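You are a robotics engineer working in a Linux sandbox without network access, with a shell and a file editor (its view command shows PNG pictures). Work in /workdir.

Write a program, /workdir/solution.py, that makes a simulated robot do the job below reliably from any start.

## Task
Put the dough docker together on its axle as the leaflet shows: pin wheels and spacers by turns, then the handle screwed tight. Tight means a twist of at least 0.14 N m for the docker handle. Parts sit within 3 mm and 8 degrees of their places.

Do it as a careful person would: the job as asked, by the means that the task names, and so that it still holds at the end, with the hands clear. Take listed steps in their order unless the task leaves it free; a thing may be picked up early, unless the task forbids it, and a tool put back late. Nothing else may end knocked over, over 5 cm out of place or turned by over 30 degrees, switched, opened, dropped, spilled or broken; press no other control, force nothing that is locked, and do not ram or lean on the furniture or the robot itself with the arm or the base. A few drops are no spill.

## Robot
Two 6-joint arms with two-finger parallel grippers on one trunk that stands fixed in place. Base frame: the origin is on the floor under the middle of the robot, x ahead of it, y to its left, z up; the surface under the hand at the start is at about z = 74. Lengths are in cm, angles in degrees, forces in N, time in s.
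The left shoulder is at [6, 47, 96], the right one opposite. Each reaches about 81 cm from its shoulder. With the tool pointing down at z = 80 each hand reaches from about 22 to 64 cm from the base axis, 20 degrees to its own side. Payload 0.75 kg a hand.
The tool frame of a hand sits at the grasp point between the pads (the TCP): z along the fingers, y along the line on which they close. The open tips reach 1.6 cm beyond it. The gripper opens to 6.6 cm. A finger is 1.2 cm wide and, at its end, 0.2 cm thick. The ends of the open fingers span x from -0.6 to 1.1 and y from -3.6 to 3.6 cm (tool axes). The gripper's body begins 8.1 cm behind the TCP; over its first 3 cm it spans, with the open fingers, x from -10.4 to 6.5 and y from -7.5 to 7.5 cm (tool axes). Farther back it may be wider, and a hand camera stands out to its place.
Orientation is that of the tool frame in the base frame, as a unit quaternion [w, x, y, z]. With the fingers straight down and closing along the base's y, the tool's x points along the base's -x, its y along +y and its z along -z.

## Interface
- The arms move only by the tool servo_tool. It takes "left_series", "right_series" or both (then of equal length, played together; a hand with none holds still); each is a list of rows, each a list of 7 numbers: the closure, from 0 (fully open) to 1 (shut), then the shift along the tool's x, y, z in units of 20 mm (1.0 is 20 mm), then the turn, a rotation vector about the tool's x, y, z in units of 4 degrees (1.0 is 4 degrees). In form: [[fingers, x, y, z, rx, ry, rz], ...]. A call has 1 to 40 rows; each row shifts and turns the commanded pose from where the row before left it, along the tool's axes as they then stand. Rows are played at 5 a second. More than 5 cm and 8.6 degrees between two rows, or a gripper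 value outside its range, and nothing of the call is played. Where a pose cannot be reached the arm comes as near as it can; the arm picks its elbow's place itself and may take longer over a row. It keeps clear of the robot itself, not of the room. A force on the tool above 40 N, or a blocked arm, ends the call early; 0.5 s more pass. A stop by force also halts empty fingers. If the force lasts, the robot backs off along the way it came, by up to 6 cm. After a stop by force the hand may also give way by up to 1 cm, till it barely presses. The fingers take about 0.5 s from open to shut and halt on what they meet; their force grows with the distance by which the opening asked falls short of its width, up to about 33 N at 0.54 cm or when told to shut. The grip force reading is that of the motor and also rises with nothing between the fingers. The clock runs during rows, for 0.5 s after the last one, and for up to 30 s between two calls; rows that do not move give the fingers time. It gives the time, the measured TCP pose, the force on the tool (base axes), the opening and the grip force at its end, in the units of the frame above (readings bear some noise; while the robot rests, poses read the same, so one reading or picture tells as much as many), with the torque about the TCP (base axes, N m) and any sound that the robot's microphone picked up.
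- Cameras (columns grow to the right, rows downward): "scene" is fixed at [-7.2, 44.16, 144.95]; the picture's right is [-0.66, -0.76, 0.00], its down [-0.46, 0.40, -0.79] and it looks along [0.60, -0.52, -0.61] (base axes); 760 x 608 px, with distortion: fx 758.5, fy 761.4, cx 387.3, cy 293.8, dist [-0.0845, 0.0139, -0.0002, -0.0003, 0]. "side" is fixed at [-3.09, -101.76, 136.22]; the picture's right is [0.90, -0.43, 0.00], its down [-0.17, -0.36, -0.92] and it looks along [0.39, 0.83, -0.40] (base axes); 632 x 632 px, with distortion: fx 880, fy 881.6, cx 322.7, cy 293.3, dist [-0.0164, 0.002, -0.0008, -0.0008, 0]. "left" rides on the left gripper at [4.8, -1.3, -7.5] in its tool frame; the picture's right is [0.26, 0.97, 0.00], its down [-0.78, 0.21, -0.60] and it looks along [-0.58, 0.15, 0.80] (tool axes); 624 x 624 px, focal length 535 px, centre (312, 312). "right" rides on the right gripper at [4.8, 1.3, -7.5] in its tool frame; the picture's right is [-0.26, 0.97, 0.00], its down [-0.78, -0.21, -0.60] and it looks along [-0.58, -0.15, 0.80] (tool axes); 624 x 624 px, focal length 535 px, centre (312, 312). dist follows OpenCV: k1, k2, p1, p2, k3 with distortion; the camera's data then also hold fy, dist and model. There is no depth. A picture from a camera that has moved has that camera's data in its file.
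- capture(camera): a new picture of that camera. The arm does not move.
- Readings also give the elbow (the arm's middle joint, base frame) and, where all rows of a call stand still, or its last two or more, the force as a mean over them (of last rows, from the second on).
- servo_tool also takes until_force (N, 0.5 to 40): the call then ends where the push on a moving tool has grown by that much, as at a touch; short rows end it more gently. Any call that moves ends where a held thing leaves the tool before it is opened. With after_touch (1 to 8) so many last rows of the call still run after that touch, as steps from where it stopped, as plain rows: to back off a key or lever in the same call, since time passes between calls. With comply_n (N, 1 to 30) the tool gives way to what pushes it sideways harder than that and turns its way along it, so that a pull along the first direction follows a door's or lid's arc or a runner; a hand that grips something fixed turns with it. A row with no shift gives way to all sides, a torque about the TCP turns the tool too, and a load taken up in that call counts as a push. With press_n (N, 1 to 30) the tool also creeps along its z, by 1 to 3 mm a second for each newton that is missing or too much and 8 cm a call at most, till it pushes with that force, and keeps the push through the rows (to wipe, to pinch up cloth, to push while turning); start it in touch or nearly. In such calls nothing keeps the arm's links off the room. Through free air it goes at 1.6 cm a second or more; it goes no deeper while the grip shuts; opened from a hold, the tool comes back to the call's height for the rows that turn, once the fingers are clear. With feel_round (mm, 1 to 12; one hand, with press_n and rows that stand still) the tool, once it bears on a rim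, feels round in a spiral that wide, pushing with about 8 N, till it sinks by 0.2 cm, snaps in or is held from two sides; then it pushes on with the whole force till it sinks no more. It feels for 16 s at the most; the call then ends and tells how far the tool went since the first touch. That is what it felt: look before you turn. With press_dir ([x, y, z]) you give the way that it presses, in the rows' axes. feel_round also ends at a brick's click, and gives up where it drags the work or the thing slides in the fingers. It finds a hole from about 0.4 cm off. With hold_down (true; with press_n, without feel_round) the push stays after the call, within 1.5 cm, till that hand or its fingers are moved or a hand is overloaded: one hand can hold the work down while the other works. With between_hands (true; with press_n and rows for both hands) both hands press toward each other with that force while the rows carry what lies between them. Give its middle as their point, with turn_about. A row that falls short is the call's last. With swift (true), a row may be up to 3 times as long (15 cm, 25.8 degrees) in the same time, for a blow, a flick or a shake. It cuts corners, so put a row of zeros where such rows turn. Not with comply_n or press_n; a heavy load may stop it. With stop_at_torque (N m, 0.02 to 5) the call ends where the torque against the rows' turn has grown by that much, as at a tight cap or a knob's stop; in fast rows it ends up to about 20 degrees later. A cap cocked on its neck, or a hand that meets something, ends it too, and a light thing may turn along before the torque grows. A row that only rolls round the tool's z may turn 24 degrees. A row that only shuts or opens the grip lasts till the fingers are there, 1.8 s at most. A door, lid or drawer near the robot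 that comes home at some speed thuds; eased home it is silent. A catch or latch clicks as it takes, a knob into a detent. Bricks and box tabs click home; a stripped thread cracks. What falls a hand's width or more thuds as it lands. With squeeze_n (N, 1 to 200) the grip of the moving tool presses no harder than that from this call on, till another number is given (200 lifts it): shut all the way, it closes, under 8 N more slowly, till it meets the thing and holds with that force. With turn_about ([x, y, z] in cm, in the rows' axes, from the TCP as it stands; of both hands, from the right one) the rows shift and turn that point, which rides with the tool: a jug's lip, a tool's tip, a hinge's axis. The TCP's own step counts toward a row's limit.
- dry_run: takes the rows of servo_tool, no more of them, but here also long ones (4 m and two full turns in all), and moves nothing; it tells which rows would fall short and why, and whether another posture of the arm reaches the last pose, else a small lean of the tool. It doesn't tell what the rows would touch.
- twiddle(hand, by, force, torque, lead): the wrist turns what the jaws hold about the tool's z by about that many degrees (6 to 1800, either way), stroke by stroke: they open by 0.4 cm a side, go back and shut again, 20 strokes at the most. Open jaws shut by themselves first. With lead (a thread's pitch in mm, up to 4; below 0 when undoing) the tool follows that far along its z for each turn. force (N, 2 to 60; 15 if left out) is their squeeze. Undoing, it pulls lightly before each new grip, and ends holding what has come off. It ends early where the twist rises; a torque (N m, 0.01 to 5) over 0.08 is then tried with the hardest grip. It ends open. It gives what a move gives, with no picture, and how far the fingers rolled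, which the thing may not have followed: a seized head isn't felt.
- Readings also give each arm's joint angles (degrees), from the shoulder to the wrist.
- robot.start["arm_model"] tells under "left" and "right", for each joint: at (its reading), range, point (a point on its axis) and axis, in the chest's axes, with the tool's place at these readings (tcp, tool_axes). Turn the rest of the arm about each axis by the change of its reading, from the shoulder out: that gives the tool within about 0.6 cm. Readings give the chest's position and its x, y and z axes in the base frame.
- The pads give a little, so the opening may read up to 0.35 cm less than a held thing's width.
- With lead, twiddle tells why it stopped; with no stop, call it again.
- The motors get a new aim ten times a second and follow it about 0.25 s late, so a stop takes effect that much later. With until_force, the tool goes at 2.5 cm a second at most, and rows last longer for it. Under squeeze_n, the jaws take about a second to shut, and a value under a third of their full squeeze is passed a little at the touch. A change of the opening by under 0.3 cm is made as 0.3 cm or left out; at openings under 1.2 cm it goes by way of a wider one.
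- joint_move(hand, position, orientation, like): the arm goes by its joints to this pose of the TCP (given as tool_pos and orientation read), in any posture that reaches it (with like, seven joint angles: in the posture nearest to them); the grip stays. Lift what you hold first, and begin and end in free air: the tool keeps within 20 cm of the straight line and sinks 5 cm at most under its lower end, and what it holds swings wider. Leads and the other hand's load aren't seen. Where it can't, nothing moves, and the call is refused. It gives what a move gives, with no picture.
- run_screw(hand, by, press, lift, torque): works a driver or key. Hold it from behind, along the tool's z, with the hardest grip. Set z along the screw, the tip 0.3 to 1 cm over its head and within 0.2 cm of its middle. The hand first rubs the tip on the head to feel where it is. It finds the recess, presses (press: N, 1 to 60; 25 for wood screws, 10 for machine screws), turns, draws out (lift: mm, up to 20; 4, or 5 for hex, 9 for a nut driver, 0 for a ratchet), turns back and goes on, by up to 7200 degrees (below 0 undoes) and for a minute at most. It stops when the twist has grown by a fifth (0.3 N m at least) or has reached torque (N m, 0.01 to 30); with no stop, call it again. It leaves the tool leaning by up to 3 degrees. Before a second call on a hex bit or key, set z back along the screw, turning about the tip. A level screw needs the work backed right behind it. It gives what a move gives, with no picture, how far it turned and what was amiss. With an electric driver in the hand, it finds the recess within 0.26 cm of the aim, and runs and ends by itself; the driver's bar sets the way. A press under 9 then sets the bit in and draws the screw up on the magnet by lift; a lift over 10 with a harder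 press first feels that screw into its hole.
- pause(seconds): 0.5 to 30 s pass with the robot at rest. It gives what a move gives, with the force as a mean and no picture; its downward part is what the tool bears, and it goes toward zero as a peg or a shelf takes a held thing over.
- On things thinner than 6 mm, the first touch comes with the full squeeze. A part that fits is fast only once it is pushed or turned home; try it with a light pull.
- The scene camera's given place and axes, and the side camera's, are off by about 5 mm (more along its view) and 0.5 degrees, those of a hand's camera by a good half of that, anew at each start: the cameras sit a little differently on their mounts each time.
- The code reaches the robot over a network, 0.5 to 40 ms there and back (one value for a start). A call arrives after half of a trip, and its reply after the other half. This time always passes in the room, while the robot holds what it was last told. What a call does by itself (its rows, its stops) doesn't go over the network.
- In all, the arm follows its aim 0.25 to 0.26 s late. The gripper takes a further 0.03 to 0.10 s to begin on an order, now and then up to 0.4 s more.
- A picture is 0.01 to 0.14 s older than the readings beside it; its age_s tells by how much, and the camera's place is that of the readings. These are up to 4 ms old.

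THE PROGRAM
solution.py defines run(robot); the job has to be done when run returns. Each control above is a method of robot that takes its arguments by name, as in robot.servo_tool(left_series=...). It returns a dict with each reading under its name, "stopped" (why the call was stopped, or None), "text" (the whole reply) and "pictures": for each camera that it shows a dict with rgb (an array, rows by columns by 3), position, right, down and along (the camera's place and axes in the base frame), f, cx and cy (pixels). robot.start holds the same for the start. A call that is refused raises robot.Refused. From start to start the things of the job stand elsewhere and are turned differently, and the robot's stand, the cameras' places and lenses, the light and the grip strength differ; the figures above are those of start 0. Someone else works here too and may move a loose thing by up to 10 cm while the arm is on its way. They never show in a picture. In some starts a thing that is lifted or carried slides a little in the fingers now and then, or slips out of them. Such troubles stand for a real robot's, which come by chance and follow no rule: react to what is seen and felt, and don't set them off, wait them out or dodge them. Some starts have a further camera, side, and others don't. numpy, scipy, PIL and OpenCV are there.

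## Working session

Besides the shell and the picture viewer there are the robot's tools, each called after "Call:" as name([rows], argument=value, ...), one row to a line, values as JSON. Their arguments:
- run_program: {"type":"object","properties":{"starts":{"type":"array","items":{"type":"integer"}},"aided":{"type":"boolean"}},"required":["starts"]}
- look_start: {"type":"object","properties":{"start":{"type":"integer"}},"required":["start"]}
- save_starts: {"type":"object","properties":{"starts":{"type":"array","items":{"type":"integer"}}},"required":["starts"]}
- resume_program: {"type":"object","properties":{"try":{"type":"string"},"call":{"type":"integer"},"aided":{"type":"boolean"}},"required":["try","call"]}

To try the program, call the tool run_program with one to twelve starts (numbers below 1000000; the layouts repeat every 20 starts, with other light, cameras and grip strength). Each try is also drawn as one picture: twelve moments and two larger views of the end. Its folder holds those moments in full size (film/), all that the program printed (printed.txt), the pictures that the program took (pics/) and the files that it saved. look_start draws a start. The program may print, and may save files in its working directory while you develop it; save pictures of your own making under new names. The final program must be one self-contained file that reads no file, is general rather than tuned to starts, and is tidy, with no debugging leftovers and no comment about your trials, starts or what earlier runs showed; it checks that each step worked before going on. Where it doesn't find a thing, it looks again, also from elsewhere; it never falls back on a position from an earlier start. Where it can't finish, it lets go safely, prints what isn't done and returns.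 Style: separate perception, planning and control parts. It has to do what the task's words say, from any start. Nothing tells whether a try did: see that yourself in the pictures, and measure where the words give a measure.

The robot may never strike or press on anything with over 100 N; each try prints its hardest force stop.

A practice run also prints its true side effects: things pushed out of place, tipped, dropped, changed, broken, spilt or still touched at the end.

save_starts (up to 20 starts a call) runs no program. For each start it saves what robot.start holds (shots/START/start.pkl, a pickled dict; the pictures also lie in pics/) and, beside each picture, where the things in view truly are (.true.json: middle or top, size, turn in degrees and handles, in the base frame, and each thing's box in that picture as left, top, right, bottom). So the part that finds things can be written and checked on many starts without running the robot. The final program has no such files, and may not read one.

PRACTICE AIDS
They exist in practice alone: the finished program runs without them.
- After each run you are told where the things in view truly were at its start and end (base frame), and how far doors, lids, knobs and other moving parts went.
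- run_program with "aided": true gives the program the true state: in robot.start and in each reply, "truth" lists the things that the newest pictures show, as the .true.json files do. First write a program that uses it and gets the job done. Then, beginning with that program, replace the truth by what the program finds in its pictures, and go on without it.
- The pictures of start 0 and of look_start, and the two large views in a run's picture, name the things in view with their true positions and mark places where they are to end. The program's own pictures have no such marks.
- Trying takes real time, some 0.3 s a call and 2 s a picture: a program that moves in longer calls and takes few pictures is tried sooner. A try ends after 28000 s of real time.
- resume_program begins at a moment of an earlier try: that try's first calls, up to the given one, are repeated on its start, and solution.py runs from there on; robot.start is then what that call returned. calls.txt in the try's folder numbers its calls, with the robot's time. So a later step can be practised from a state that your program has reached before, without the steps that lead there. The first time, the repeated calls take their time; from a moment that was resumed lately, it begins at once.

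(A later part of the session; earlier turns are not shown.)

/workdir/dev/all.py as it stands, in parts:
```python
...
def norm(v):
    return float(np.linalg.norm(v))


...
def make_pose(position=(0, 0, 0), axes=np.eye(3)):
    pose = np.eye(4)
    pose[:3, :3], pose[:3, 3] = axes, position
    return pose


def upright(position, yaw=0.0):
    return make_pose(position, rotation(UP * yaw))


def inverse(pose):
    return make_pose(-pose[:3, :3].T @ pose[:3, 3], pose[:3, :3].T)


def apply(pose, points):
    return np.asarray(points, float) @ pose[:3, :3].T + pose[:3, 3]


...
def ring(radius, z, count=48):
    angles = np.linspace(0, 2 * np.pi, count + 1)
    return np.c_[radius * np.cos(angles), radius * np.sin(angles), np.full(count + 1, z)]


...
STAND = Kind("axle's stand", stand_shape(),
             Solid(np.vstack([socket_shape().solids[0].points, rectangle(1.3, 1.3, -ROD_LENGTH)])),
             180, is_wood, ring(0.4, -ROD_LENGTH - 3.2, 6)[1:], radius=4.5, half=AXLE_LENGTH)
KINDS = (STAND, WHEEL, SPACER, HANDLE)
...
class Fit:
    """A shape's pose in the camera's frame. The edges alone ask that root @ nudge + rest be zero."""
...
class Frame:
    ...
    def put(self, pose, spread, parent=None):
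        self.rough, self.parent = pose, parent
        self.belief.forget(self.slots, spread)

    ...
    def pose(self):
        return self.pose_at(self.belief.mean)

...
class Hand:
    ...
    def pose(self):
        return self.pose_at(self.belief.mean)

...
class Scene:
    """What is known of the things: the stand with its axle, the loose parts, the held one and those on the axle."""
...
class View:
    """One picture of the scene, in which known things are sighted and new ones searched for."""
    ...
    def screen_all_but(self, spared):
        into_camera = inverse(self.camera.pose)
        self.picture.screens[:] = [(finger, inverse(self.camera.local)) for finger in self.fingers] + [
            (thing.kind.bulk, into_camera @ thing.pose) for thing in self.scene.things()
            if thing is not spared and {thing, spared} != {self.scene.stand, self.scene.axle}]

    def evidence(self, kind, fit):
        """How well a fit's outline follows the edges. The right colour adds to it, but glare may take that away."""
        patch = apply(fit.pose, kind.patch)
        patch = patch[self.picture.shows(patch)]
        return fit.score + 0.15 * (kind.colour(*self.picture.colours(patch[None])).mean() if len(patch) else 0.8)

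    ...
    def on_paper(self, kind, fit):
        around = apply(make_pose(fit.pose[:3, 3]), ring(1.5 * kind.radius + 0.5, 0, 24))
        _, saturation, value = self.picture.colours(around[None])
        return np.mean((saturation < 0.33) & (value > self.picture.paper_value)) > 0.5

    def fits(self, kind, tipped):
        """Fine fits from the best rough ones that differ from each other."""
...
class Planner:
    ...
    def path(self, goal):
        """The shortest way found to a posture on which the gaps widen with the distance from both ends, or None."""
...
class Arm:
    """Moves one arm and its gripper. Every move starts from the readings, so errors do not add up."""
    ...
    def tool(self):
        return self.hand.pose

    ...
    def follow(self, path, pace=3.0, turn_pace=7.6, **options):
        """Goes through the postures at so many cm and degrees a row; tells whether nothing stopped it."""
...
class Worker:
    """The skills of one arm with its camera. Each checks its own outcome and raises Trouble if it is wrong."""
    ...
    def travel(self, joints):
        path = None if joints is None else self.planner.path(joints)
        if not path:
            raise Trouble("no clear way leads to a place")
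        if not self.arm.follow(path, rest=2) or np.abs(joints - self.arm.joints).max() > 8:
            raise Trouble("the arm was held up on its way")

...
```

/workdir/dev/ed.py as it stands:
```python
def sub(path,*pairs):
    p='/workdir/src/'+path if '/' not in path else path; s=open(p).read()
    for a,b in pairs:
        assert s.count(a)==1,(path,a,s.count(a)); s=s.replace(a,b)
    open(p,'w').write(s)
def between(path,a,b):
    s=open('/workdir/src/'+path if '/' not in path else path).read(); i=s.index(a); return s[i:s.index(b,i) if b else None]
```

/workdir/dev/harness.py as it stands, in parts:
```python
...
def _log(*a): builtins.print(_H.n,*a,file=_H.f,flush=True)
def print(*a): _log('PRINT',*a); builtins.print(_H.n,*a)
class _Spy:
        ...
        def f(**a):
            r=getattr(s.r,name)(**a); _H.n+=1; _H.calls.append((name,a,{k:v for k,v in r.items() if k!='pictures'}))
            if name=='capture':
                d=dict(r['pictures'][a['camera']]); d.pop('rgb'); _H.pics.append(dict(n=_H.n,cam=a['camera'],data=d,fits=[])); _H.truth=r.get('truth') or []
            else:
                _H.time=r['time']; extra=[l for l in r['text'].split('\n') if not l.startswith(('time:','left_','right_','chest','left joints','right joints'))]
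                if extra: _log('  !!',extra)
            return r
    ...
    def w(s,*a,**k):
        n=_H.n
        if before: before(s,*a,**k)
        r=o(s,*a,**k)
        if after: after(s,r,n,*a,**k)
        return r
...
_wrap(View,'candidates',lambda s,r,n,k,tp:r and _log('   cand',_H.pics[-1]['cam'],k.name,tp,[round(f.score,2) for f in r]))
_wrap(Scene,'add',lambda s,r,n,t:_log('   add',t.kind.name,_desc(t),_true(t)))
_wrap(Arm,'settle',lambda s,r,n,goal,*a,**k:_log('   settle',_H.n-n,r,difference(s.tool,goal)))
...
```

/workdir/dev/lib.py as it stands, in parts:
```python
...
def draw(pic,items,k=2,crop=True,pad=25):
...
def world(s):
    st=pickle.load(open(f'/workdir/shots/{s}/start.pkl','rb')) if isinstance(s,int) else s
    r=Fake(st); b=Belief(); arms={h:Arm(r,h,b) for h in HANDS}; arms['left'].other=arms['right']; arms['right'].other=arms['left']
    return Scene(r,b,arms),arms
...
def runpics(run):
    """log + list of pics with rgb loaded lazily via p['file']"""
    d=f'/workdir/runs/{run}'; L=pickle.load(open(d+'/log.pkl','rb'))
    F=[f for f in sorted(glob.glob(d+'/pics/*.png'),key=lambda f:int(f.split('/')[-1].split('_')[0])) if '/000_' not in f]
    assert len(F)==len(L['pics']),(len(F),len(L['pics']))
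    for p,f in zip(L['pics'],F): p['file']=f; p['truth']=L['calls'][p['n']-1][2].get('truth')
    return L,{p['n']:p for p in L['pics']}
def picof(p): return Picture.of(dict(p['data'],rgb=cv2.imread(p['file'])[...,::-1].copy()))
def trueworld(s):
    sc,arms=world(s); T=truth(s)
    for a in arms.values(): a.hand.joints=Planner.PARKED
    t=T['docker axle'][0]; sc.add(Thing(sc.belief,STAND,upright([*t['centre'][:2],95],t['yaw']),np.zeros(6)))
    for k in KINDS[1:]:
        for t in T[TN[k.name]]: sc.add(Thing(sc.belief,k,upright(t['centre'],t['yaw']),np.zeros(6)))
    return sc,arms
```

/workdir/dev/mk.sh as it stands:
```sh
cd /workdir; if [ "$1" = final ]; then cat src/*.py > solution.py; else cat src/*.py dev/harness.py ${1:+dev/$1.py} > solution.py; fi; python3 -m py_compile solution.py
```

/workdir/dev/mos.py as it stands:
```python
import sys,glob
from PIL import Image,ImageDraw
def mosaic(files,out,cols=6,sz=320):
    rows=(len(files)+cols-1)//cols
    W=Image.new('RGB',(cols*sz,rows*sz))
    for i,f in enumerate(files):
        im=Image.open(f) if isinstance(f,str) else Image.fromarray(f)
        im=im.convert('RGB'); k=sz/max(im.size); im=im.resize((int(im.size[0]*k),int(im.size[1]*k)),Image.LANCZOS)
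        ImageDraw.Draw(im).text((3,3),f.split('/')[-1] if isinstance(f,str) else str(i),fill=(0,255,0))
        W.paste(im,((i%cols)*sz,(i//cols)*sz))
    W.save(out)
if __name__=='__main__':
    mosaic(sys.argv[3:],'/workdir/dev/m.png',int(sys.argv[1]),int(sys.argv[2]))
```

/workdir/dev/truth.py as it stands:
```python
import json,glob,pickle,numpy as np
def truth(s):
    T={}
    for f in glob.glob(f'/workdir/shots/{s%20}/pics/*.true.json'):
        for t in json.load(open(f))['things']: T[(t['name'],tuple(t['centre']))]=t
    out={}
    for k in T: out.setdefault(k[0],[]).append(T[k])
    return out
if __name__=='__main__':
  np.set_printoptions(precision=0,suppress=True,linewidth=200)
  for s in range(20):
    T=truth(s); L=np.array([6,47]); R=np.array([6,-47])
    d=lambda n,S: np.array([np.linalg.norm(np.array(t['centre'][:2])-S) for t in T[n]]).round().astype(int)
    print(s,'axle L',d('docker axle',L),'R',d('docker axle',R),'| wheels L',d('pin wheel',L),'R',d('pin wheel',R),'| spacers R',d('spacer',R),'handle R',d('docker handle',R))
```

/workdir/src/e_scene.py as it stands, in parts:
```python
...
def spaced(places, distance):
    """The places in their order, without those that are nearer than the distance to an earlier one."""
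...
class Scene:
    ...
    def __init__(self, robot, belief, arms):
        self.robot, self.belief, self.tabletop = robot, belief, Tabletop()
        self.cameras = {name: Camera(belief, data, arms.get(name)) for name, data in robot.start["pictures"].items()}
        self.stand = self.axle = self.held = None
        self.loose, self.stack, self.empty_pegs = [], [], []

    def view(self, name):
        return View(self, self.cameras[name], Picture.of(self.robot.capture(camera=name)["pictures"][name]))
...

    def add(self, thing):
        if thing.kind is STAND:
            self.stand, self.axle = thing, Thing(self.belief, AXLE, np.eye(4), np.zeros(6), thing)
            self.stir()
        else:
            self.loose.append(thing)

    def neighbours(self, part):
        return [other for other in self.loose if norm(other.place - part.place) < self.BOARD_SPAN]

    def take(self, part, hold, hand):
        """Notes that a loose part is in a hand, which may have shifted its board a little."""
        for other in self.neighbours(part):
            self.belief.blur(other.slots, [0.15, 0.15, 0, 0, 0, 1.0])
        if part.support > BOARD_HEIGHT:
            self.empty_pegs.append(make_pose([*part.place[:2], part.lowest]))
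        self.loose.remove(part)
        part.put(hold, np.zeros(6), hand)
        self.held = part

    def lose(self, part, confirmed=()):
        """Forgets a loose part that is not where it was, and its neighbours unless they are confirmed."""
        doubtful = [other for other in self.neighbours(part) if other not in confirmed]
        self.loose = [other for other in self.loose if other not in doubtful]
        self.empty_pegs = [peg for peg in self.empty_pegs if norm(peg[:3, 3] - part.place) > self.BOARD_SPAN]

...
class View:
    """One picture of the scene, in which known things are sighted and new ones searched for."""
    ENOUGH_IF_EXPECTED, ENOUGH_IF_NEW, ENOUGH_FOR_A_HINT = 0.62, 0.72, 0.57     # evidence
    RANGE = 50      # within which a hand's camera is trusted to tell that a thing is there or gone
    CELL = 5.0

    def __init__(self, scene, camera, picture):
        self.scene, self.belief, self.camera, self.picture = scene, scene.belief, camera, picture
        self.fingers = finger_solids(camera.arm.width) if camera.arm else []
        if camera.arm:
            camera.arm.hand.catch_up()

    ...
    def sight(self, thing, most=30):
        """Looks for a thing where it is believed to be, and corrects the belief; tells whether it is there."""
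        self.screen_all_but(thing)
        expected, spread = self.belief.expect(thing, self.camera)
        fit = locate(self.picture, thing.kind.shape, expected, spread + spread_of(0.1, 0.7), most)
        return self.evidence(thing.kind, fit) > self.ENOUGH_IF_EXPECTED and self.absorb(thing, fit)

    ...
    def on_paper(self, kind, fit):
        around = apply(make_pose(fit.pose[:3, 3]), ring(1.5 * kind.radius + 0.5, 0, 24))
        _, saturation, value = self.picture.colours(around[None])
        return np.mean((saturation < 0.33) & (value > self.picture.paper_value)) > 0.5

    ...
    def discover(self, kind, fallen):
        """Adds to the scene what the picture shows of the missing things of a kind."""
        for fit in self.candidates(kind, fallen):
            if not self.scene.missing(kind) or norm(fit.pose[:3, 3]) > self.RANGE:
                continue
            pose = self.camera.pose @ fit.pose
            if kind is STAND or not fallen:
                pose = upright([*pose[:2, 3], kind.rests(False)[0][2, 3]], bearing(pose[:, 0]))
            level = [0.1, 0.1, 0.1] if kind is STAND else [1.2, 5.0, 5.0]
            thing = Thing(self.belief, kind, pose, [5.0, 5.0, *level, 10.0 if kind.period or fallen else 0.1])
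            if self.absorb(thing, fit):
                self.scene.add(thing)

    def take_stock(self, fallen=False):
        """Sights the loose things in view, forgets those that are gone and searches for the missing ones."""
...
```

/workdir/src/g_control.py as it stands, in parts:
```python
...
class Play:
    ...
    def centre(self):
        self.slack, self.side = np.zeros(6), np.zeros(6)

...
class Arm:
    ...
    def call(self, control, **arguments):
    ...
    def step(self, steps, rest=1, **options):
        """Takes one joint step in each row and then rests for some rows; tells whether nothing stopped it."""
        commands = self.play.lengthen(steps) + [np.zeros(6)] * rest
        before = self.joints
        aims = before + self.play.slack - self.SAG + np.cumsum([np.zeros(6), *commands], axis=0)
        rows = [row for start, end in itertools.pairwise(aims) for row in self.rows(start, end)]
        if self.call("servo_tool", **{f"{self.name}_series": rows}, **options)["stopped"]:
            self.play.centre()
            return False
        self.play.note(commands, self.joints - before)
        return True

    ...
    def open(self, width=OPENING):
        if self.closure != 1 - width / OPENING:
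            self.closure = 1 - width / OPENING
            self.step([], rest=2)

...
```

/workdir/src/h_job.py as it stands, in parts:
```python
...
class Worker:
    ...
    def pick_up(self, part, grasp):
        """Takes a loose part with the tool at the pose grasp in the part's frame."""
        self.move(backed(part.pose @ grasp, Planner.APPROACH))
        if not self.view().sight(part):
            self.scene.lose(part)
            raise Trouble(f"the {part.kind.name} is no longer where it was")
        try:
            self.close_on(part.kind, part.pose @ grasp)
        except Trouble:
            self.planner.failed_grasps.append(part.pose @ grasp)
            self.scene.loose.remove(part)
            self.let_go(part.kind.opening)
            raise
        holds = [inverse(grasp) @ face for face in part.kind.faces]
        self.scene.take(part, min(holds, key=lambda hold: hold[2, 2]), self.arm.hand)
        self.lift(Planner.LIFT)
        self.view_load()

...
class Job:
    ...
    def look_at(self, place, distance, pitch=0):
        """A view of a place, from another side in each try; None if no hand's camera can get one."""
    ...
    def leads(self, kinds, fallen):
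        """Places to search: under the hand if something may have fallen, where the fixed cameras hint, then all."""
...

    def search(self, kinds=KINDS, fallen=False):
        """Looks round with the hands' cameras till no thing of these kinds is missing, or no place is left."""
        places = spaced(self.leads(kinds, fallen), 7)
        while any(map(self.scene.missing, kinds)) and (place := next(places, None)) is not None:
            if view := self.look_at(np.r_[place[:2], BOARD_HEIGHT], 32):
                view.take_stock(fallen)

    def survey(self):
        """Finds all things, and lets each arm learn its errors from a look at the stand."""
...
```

```bash
cd /workdir/dev && export OMP_NUM_THREADS=1 OPENBLAS_NUM_THREADS=1 && cat > t4.py <<'E'
from lib import *
import multiprocessing as mp
cv2.setNumThreads(1)
def one(run):
    L,P=runpics(run); sc,arms=world(L['start']); out=[]; im=None
    for n in (3,4):
        p=P[n]; cam=sc.cameras[p['cam']]; v=View(sc,cam,picof(p)); v.screen_all_but(None); t0=time.time()
        t=[t for t in L['start']['truth'] if t['name']=='docker axle'][0]
        F=sorted(v.fits(STAND,False),key=Fit.rank)
        out.append(p['cam']+' %.0fs '%(time.time()-t0)+' '.join(f"[{f.score:.2f} {v.evidence(STAND,f):.2f} {v.on_paper(STAND,f)} e{norm((cam.pose@f.pose)[:2,3]-t['centre'][:2]):.0f}]" for f in F[:2]))
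        if n==3: im=draw(v.picture,[(STAND.shape,F[0].pose if F else inverse(cam.pose)@upright([*t['centre'][:2],95]))],crop=True,pad=120)
    return run+' '+' | '.join(out),im
R=mp.Pool(2).map(one,[d.split('/')[-1] for d in sorted(glob.glob('../runs/017*'))])
for r in R: print(r[0])
mosaic([r[1] for r in R[:6]],'m.png',3,480)
E
python3 t4.py
```

```text
017_start140 scene 6s [0.28 0.43 False e1] [0.25 0.30 False e63] | side 7s [0.60 0.75 False e1] [0.30 0.45 False e16]
017_start141 scene 5s [0.65 0.75 False e1] [0.27 0.42 False e15] | side 7s [0.53 0.68 False e0] [0.23 0.38 False e4]
017_start144 scene 9s [0.72 0.87 False e1] [0.26 0.41 False e57] | side 5s [0.50 0.65 False e0] [0.22 0.37 True e28]
017_start145 scene 5s [0.72 0.87 False e1] | side 7s [0.65 0.80 False e0] [0.29 0.44 False e14]
017_start146 scene 5s [0.69 0.84 False e0] [0.24 0.24 False e54] | side 8s [0.66 0.81 True e0] [0.34 0.49 True e28]
017_start149 scene 8s [0.78 0.90 False e1] [0.25 0.40 False e30] | side 7s [0.68 0.83 False e1] [0.22 0.37 False e19]
017_start154 scene 5s [0.64 0.79 False e1] [0.15 0.15 False e14] | side 5s [0.63 0.78 True e1] [0.23 0.33 True e28]
017_start155 scene 5s [0.59 0.74 False e1] | side 6s [0.69 0.84 True e1] [0.34 0.49 True e3]
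017_start156 scene 9s [0.78 0.93 False e0] | side 7s [0.72 0.87 True e1] [0.27 0.42 True e17]
017_start157 scene 3s [0.17 0.32 False e22] [0.15 0.30 False e26] | side 8s [0.58 0.73 False e0] [0.22 0.22 False e19]
017_start158 scene 4s [0.24 0.31 False e18] [0.23 0.38 False e26] | side 5s [0.71 0.86 False e1] [0.20 0.35 False e11]
017_start159 scene 5s [0.68 0.83 False e1] [0.21 0.36 True e24] | side 4s [0.64 0.79 False e1] [0.23 0.38 False e17]
```

View /workdir/dev/m.png

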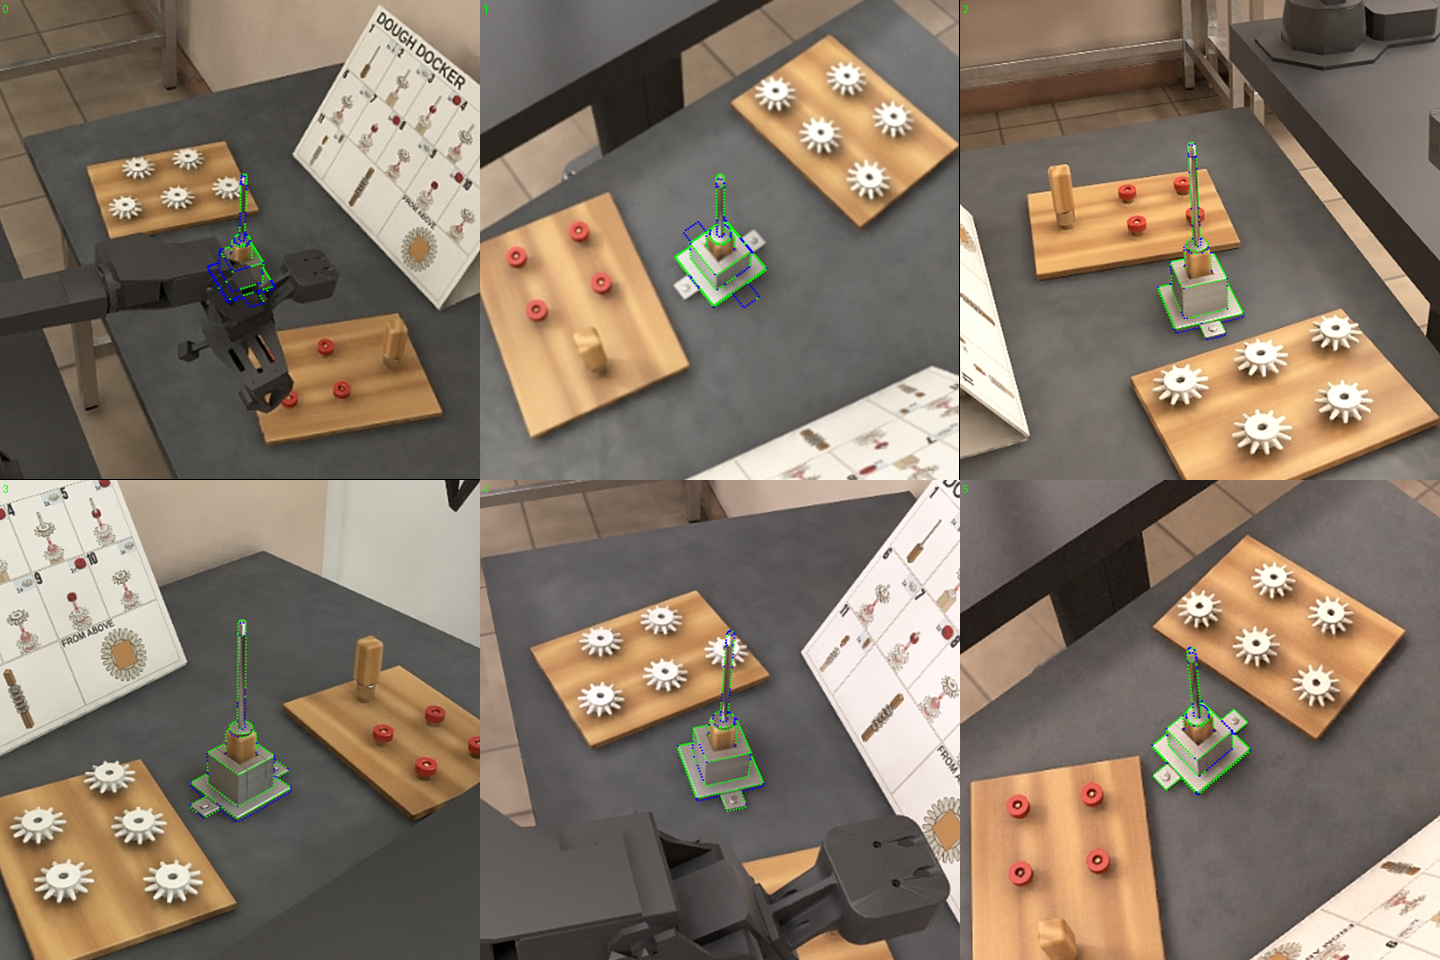

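```bash
cd /workdir/dev && export OMP_NUM_THREADS=1 OPENBLAS_NUM_THREADS=1 && python3 - <<'E'
from ed import *
sub('e_scene.py',
("around = apply(make_pose(fit.pose[:3, 3]), ring(1.5 * kind.radius + 0.5, 0, 24))","around = apply(fit.pose, kind.patch.mean(axis=0)) + ring(1.5 * kind.radius + 0.5, 0, 24)"),
("        self.loose, self.stack, self.empty_pegs = [], [], []\n","        self.loose, self.stack, self.empty_pegs = [], [], []\n        self.doubtful = []      # loose parts that need a second look\n"),
("""        doubtful = [other for other in self.neighbours(part) if other not in confirmed]
        self.loose = [other for other in self.loose if other not in doubtful]
""","""        self.drop(*(other for other in self.neighbours(part) if other not in confirmed))
"""),
("""    def neighbours(self, part):""","""    def drop(self, *parts):
        self.loose = [part for part in self.loose if part not in parts]
        self.doubtful = [part for part in self.doubtful if part not in parts]

    def neighbours(self, part):"""),
("""        self.loose.remove(part)
        part.put(""","""        self.drop(part)
        part.put("""),
("    ENOUGH_IF_EXPECTED, ENOUGH_IF_NEW, ENOUGH_FOR_A_HINT = 0.62, 0.72, 0.57     # evidence\n",
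 "    ENOUGH_FOR_A_HINT, ENOUGH_IF_EXPECTED, ENOUGH_IF_NEW, BEYOND_DOUBT = 0.57, 0.62, 0.72, 0.86     # evidence\n"),
("""                self.scene.add(thing)
""","""                self.scene.add(thing, self.evidence(kind, fit) < self.BEYOND_DOUBT)
"""),
("    def add(self, thing):","    def add(self, thing, doubtful):"),
("""            self.loose.append(thing)
""","""            self.loose.append(thing)
            self.doubtful += [thing] * bool(doubtful)
"""))
sub('g_control.py',
("""            self.play.centre()
            return False
""","""            self.play.centre()
            self.call("pause", seconds=0.5)     # lets the fingers shut if they have lost their part
            return False
"""))
sub('h_job.py',
("            self.scene.loose.remove(part)\n","            self.scene.drop(part)\n"),
("""    def search(self, kinds=KINDS, fallen=False):""",'''    def verify(self):
        """Takes a second look at the parts that were found on slight evidence."""
        while self.scene.doubtful:
            part = self.scene.doubtful.pop()
            view = self.look_at(part.place, 23, 20)
            if view and not view.sight(part):
                self.scene.drop(part)

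    def search(self, kinds=KINDS, fallen=False):'''),
("""        places = spaced(self.leads(kinds, fallen), 7)
""","""        self.verify()
        places = spaced(self.leads(kinds, fallen), 7)
"""),
("""                view.take_stock(fallen)
""","""                view.take_stock(fallen)
                self.verify()
"""))
sub('/workdir/dev/harness.py',("lambda s,r,n,t:_log('   add',t.kind.name,","lambda s,r,n,t,d:_log('   add',t.kind.name,'?'*bool(d),"))
sub('/workdir/dev/lib.py',("t['yaw']),np.zeros(6)))\n    for k","t['yaw']),np.zeros(6)),False)\n    for k"),("t['yaw']),np.zeros(6)))\n    return","t['yaw']),np.zeros(6)),False)\n    return"))
E
python3 - <<'E'
import pickle
for run,ns in (('145',(215,216,217)),('154',(244,245)),('159',(97,98,100,292,293))):
    L=pickle.load(open(f'/workdir/runs/017_start{run}/log.pkl','rb'))
    for n in ns:
        c,a,r=L['calls'][n-1]
        if c!='capture': print(run,n,r['right_width'],r['right_grasp_force'],r['stopped'])
E
```

```text
145 216 2.01 0.0 stopped in row 5 (right hand): the held thing left the tool; the commanded pose is now the measured one
145 217 0.0 6.5 None
154 244 2.37 0.1 stopped in row 4 (right hand): the held thing left the tool; the commanded pose is now the measured one
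154 245 0.0 11.8 None
159 97 5.33 16.4 None
159 98 2.88 0.1 stopped in row 5 (right hand): the held thing left the tool; the commanded pose is now the measured one
159 100 0.0 1.9 None
159 292 0.0 21.1 stopped in row 21 (right hand): the held thing left the tool; the commanded pose is now the measured one
159 293 6.59 0.0 None
```

```bash
cd /workdir/dev && cat > y4.py <<'E'


# injected drops on the way to the axle; no screwing
_run0=_run
def _run(robot):
    seed=int(abs(robot.start['right_tool_pos'][1])*100); rng=np.random.default_rng(seed)
    if seed%2: robot.start['pictures'].pop('side',None); print('no side')
    if seed%4==1: Scene.hints=lambda s,k,f:[]; print('no hints')
    todo=_TODO(rng); follow=Arm.follow; travel=Worker.travel
    def tr(w,joints):
        sc=w.scene
        if sc.held and len(sc.stack) in todo and joints is not None and (path:=w.planner.path(joints)):
            todo.remove(len(sc.stack)); path=[w.arm.joints]+path
            f=rng.uniform(.25,1)*(len(path)-1); i=int(f); q=path[i]+(f-i)*(path[i+1]-path[i]); call=w.arm.call
            def c2(control,**a):
                rows=a[w.arm.name+'_series']
                for r in rows[-2:]: r[0]=0.0
                rows+=[[0.0]+[0]*6]*2+[[1.0]+[0]*6]*5; del w.arm.call
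                try: return call(control,**a)
                finally: print('DROP',sc.held.kind.name,w.arm.tool[:3,3])
            w.arm.call=c2; w.arm.follow(path[1:i+1]+[q],rest=0)
        return travel(w,joints)
    Worker.travel=tr; Worker.screw=lambda s,h:None
    _run0(robot)
_TODO=lambda rng:[9,*rng.choice([1,3,5,7],2,replace=False),rng.choice([0,2,4,6,8])]
E
cd .. && sh dev/mk.sh y4
```

```text
(no output)
```

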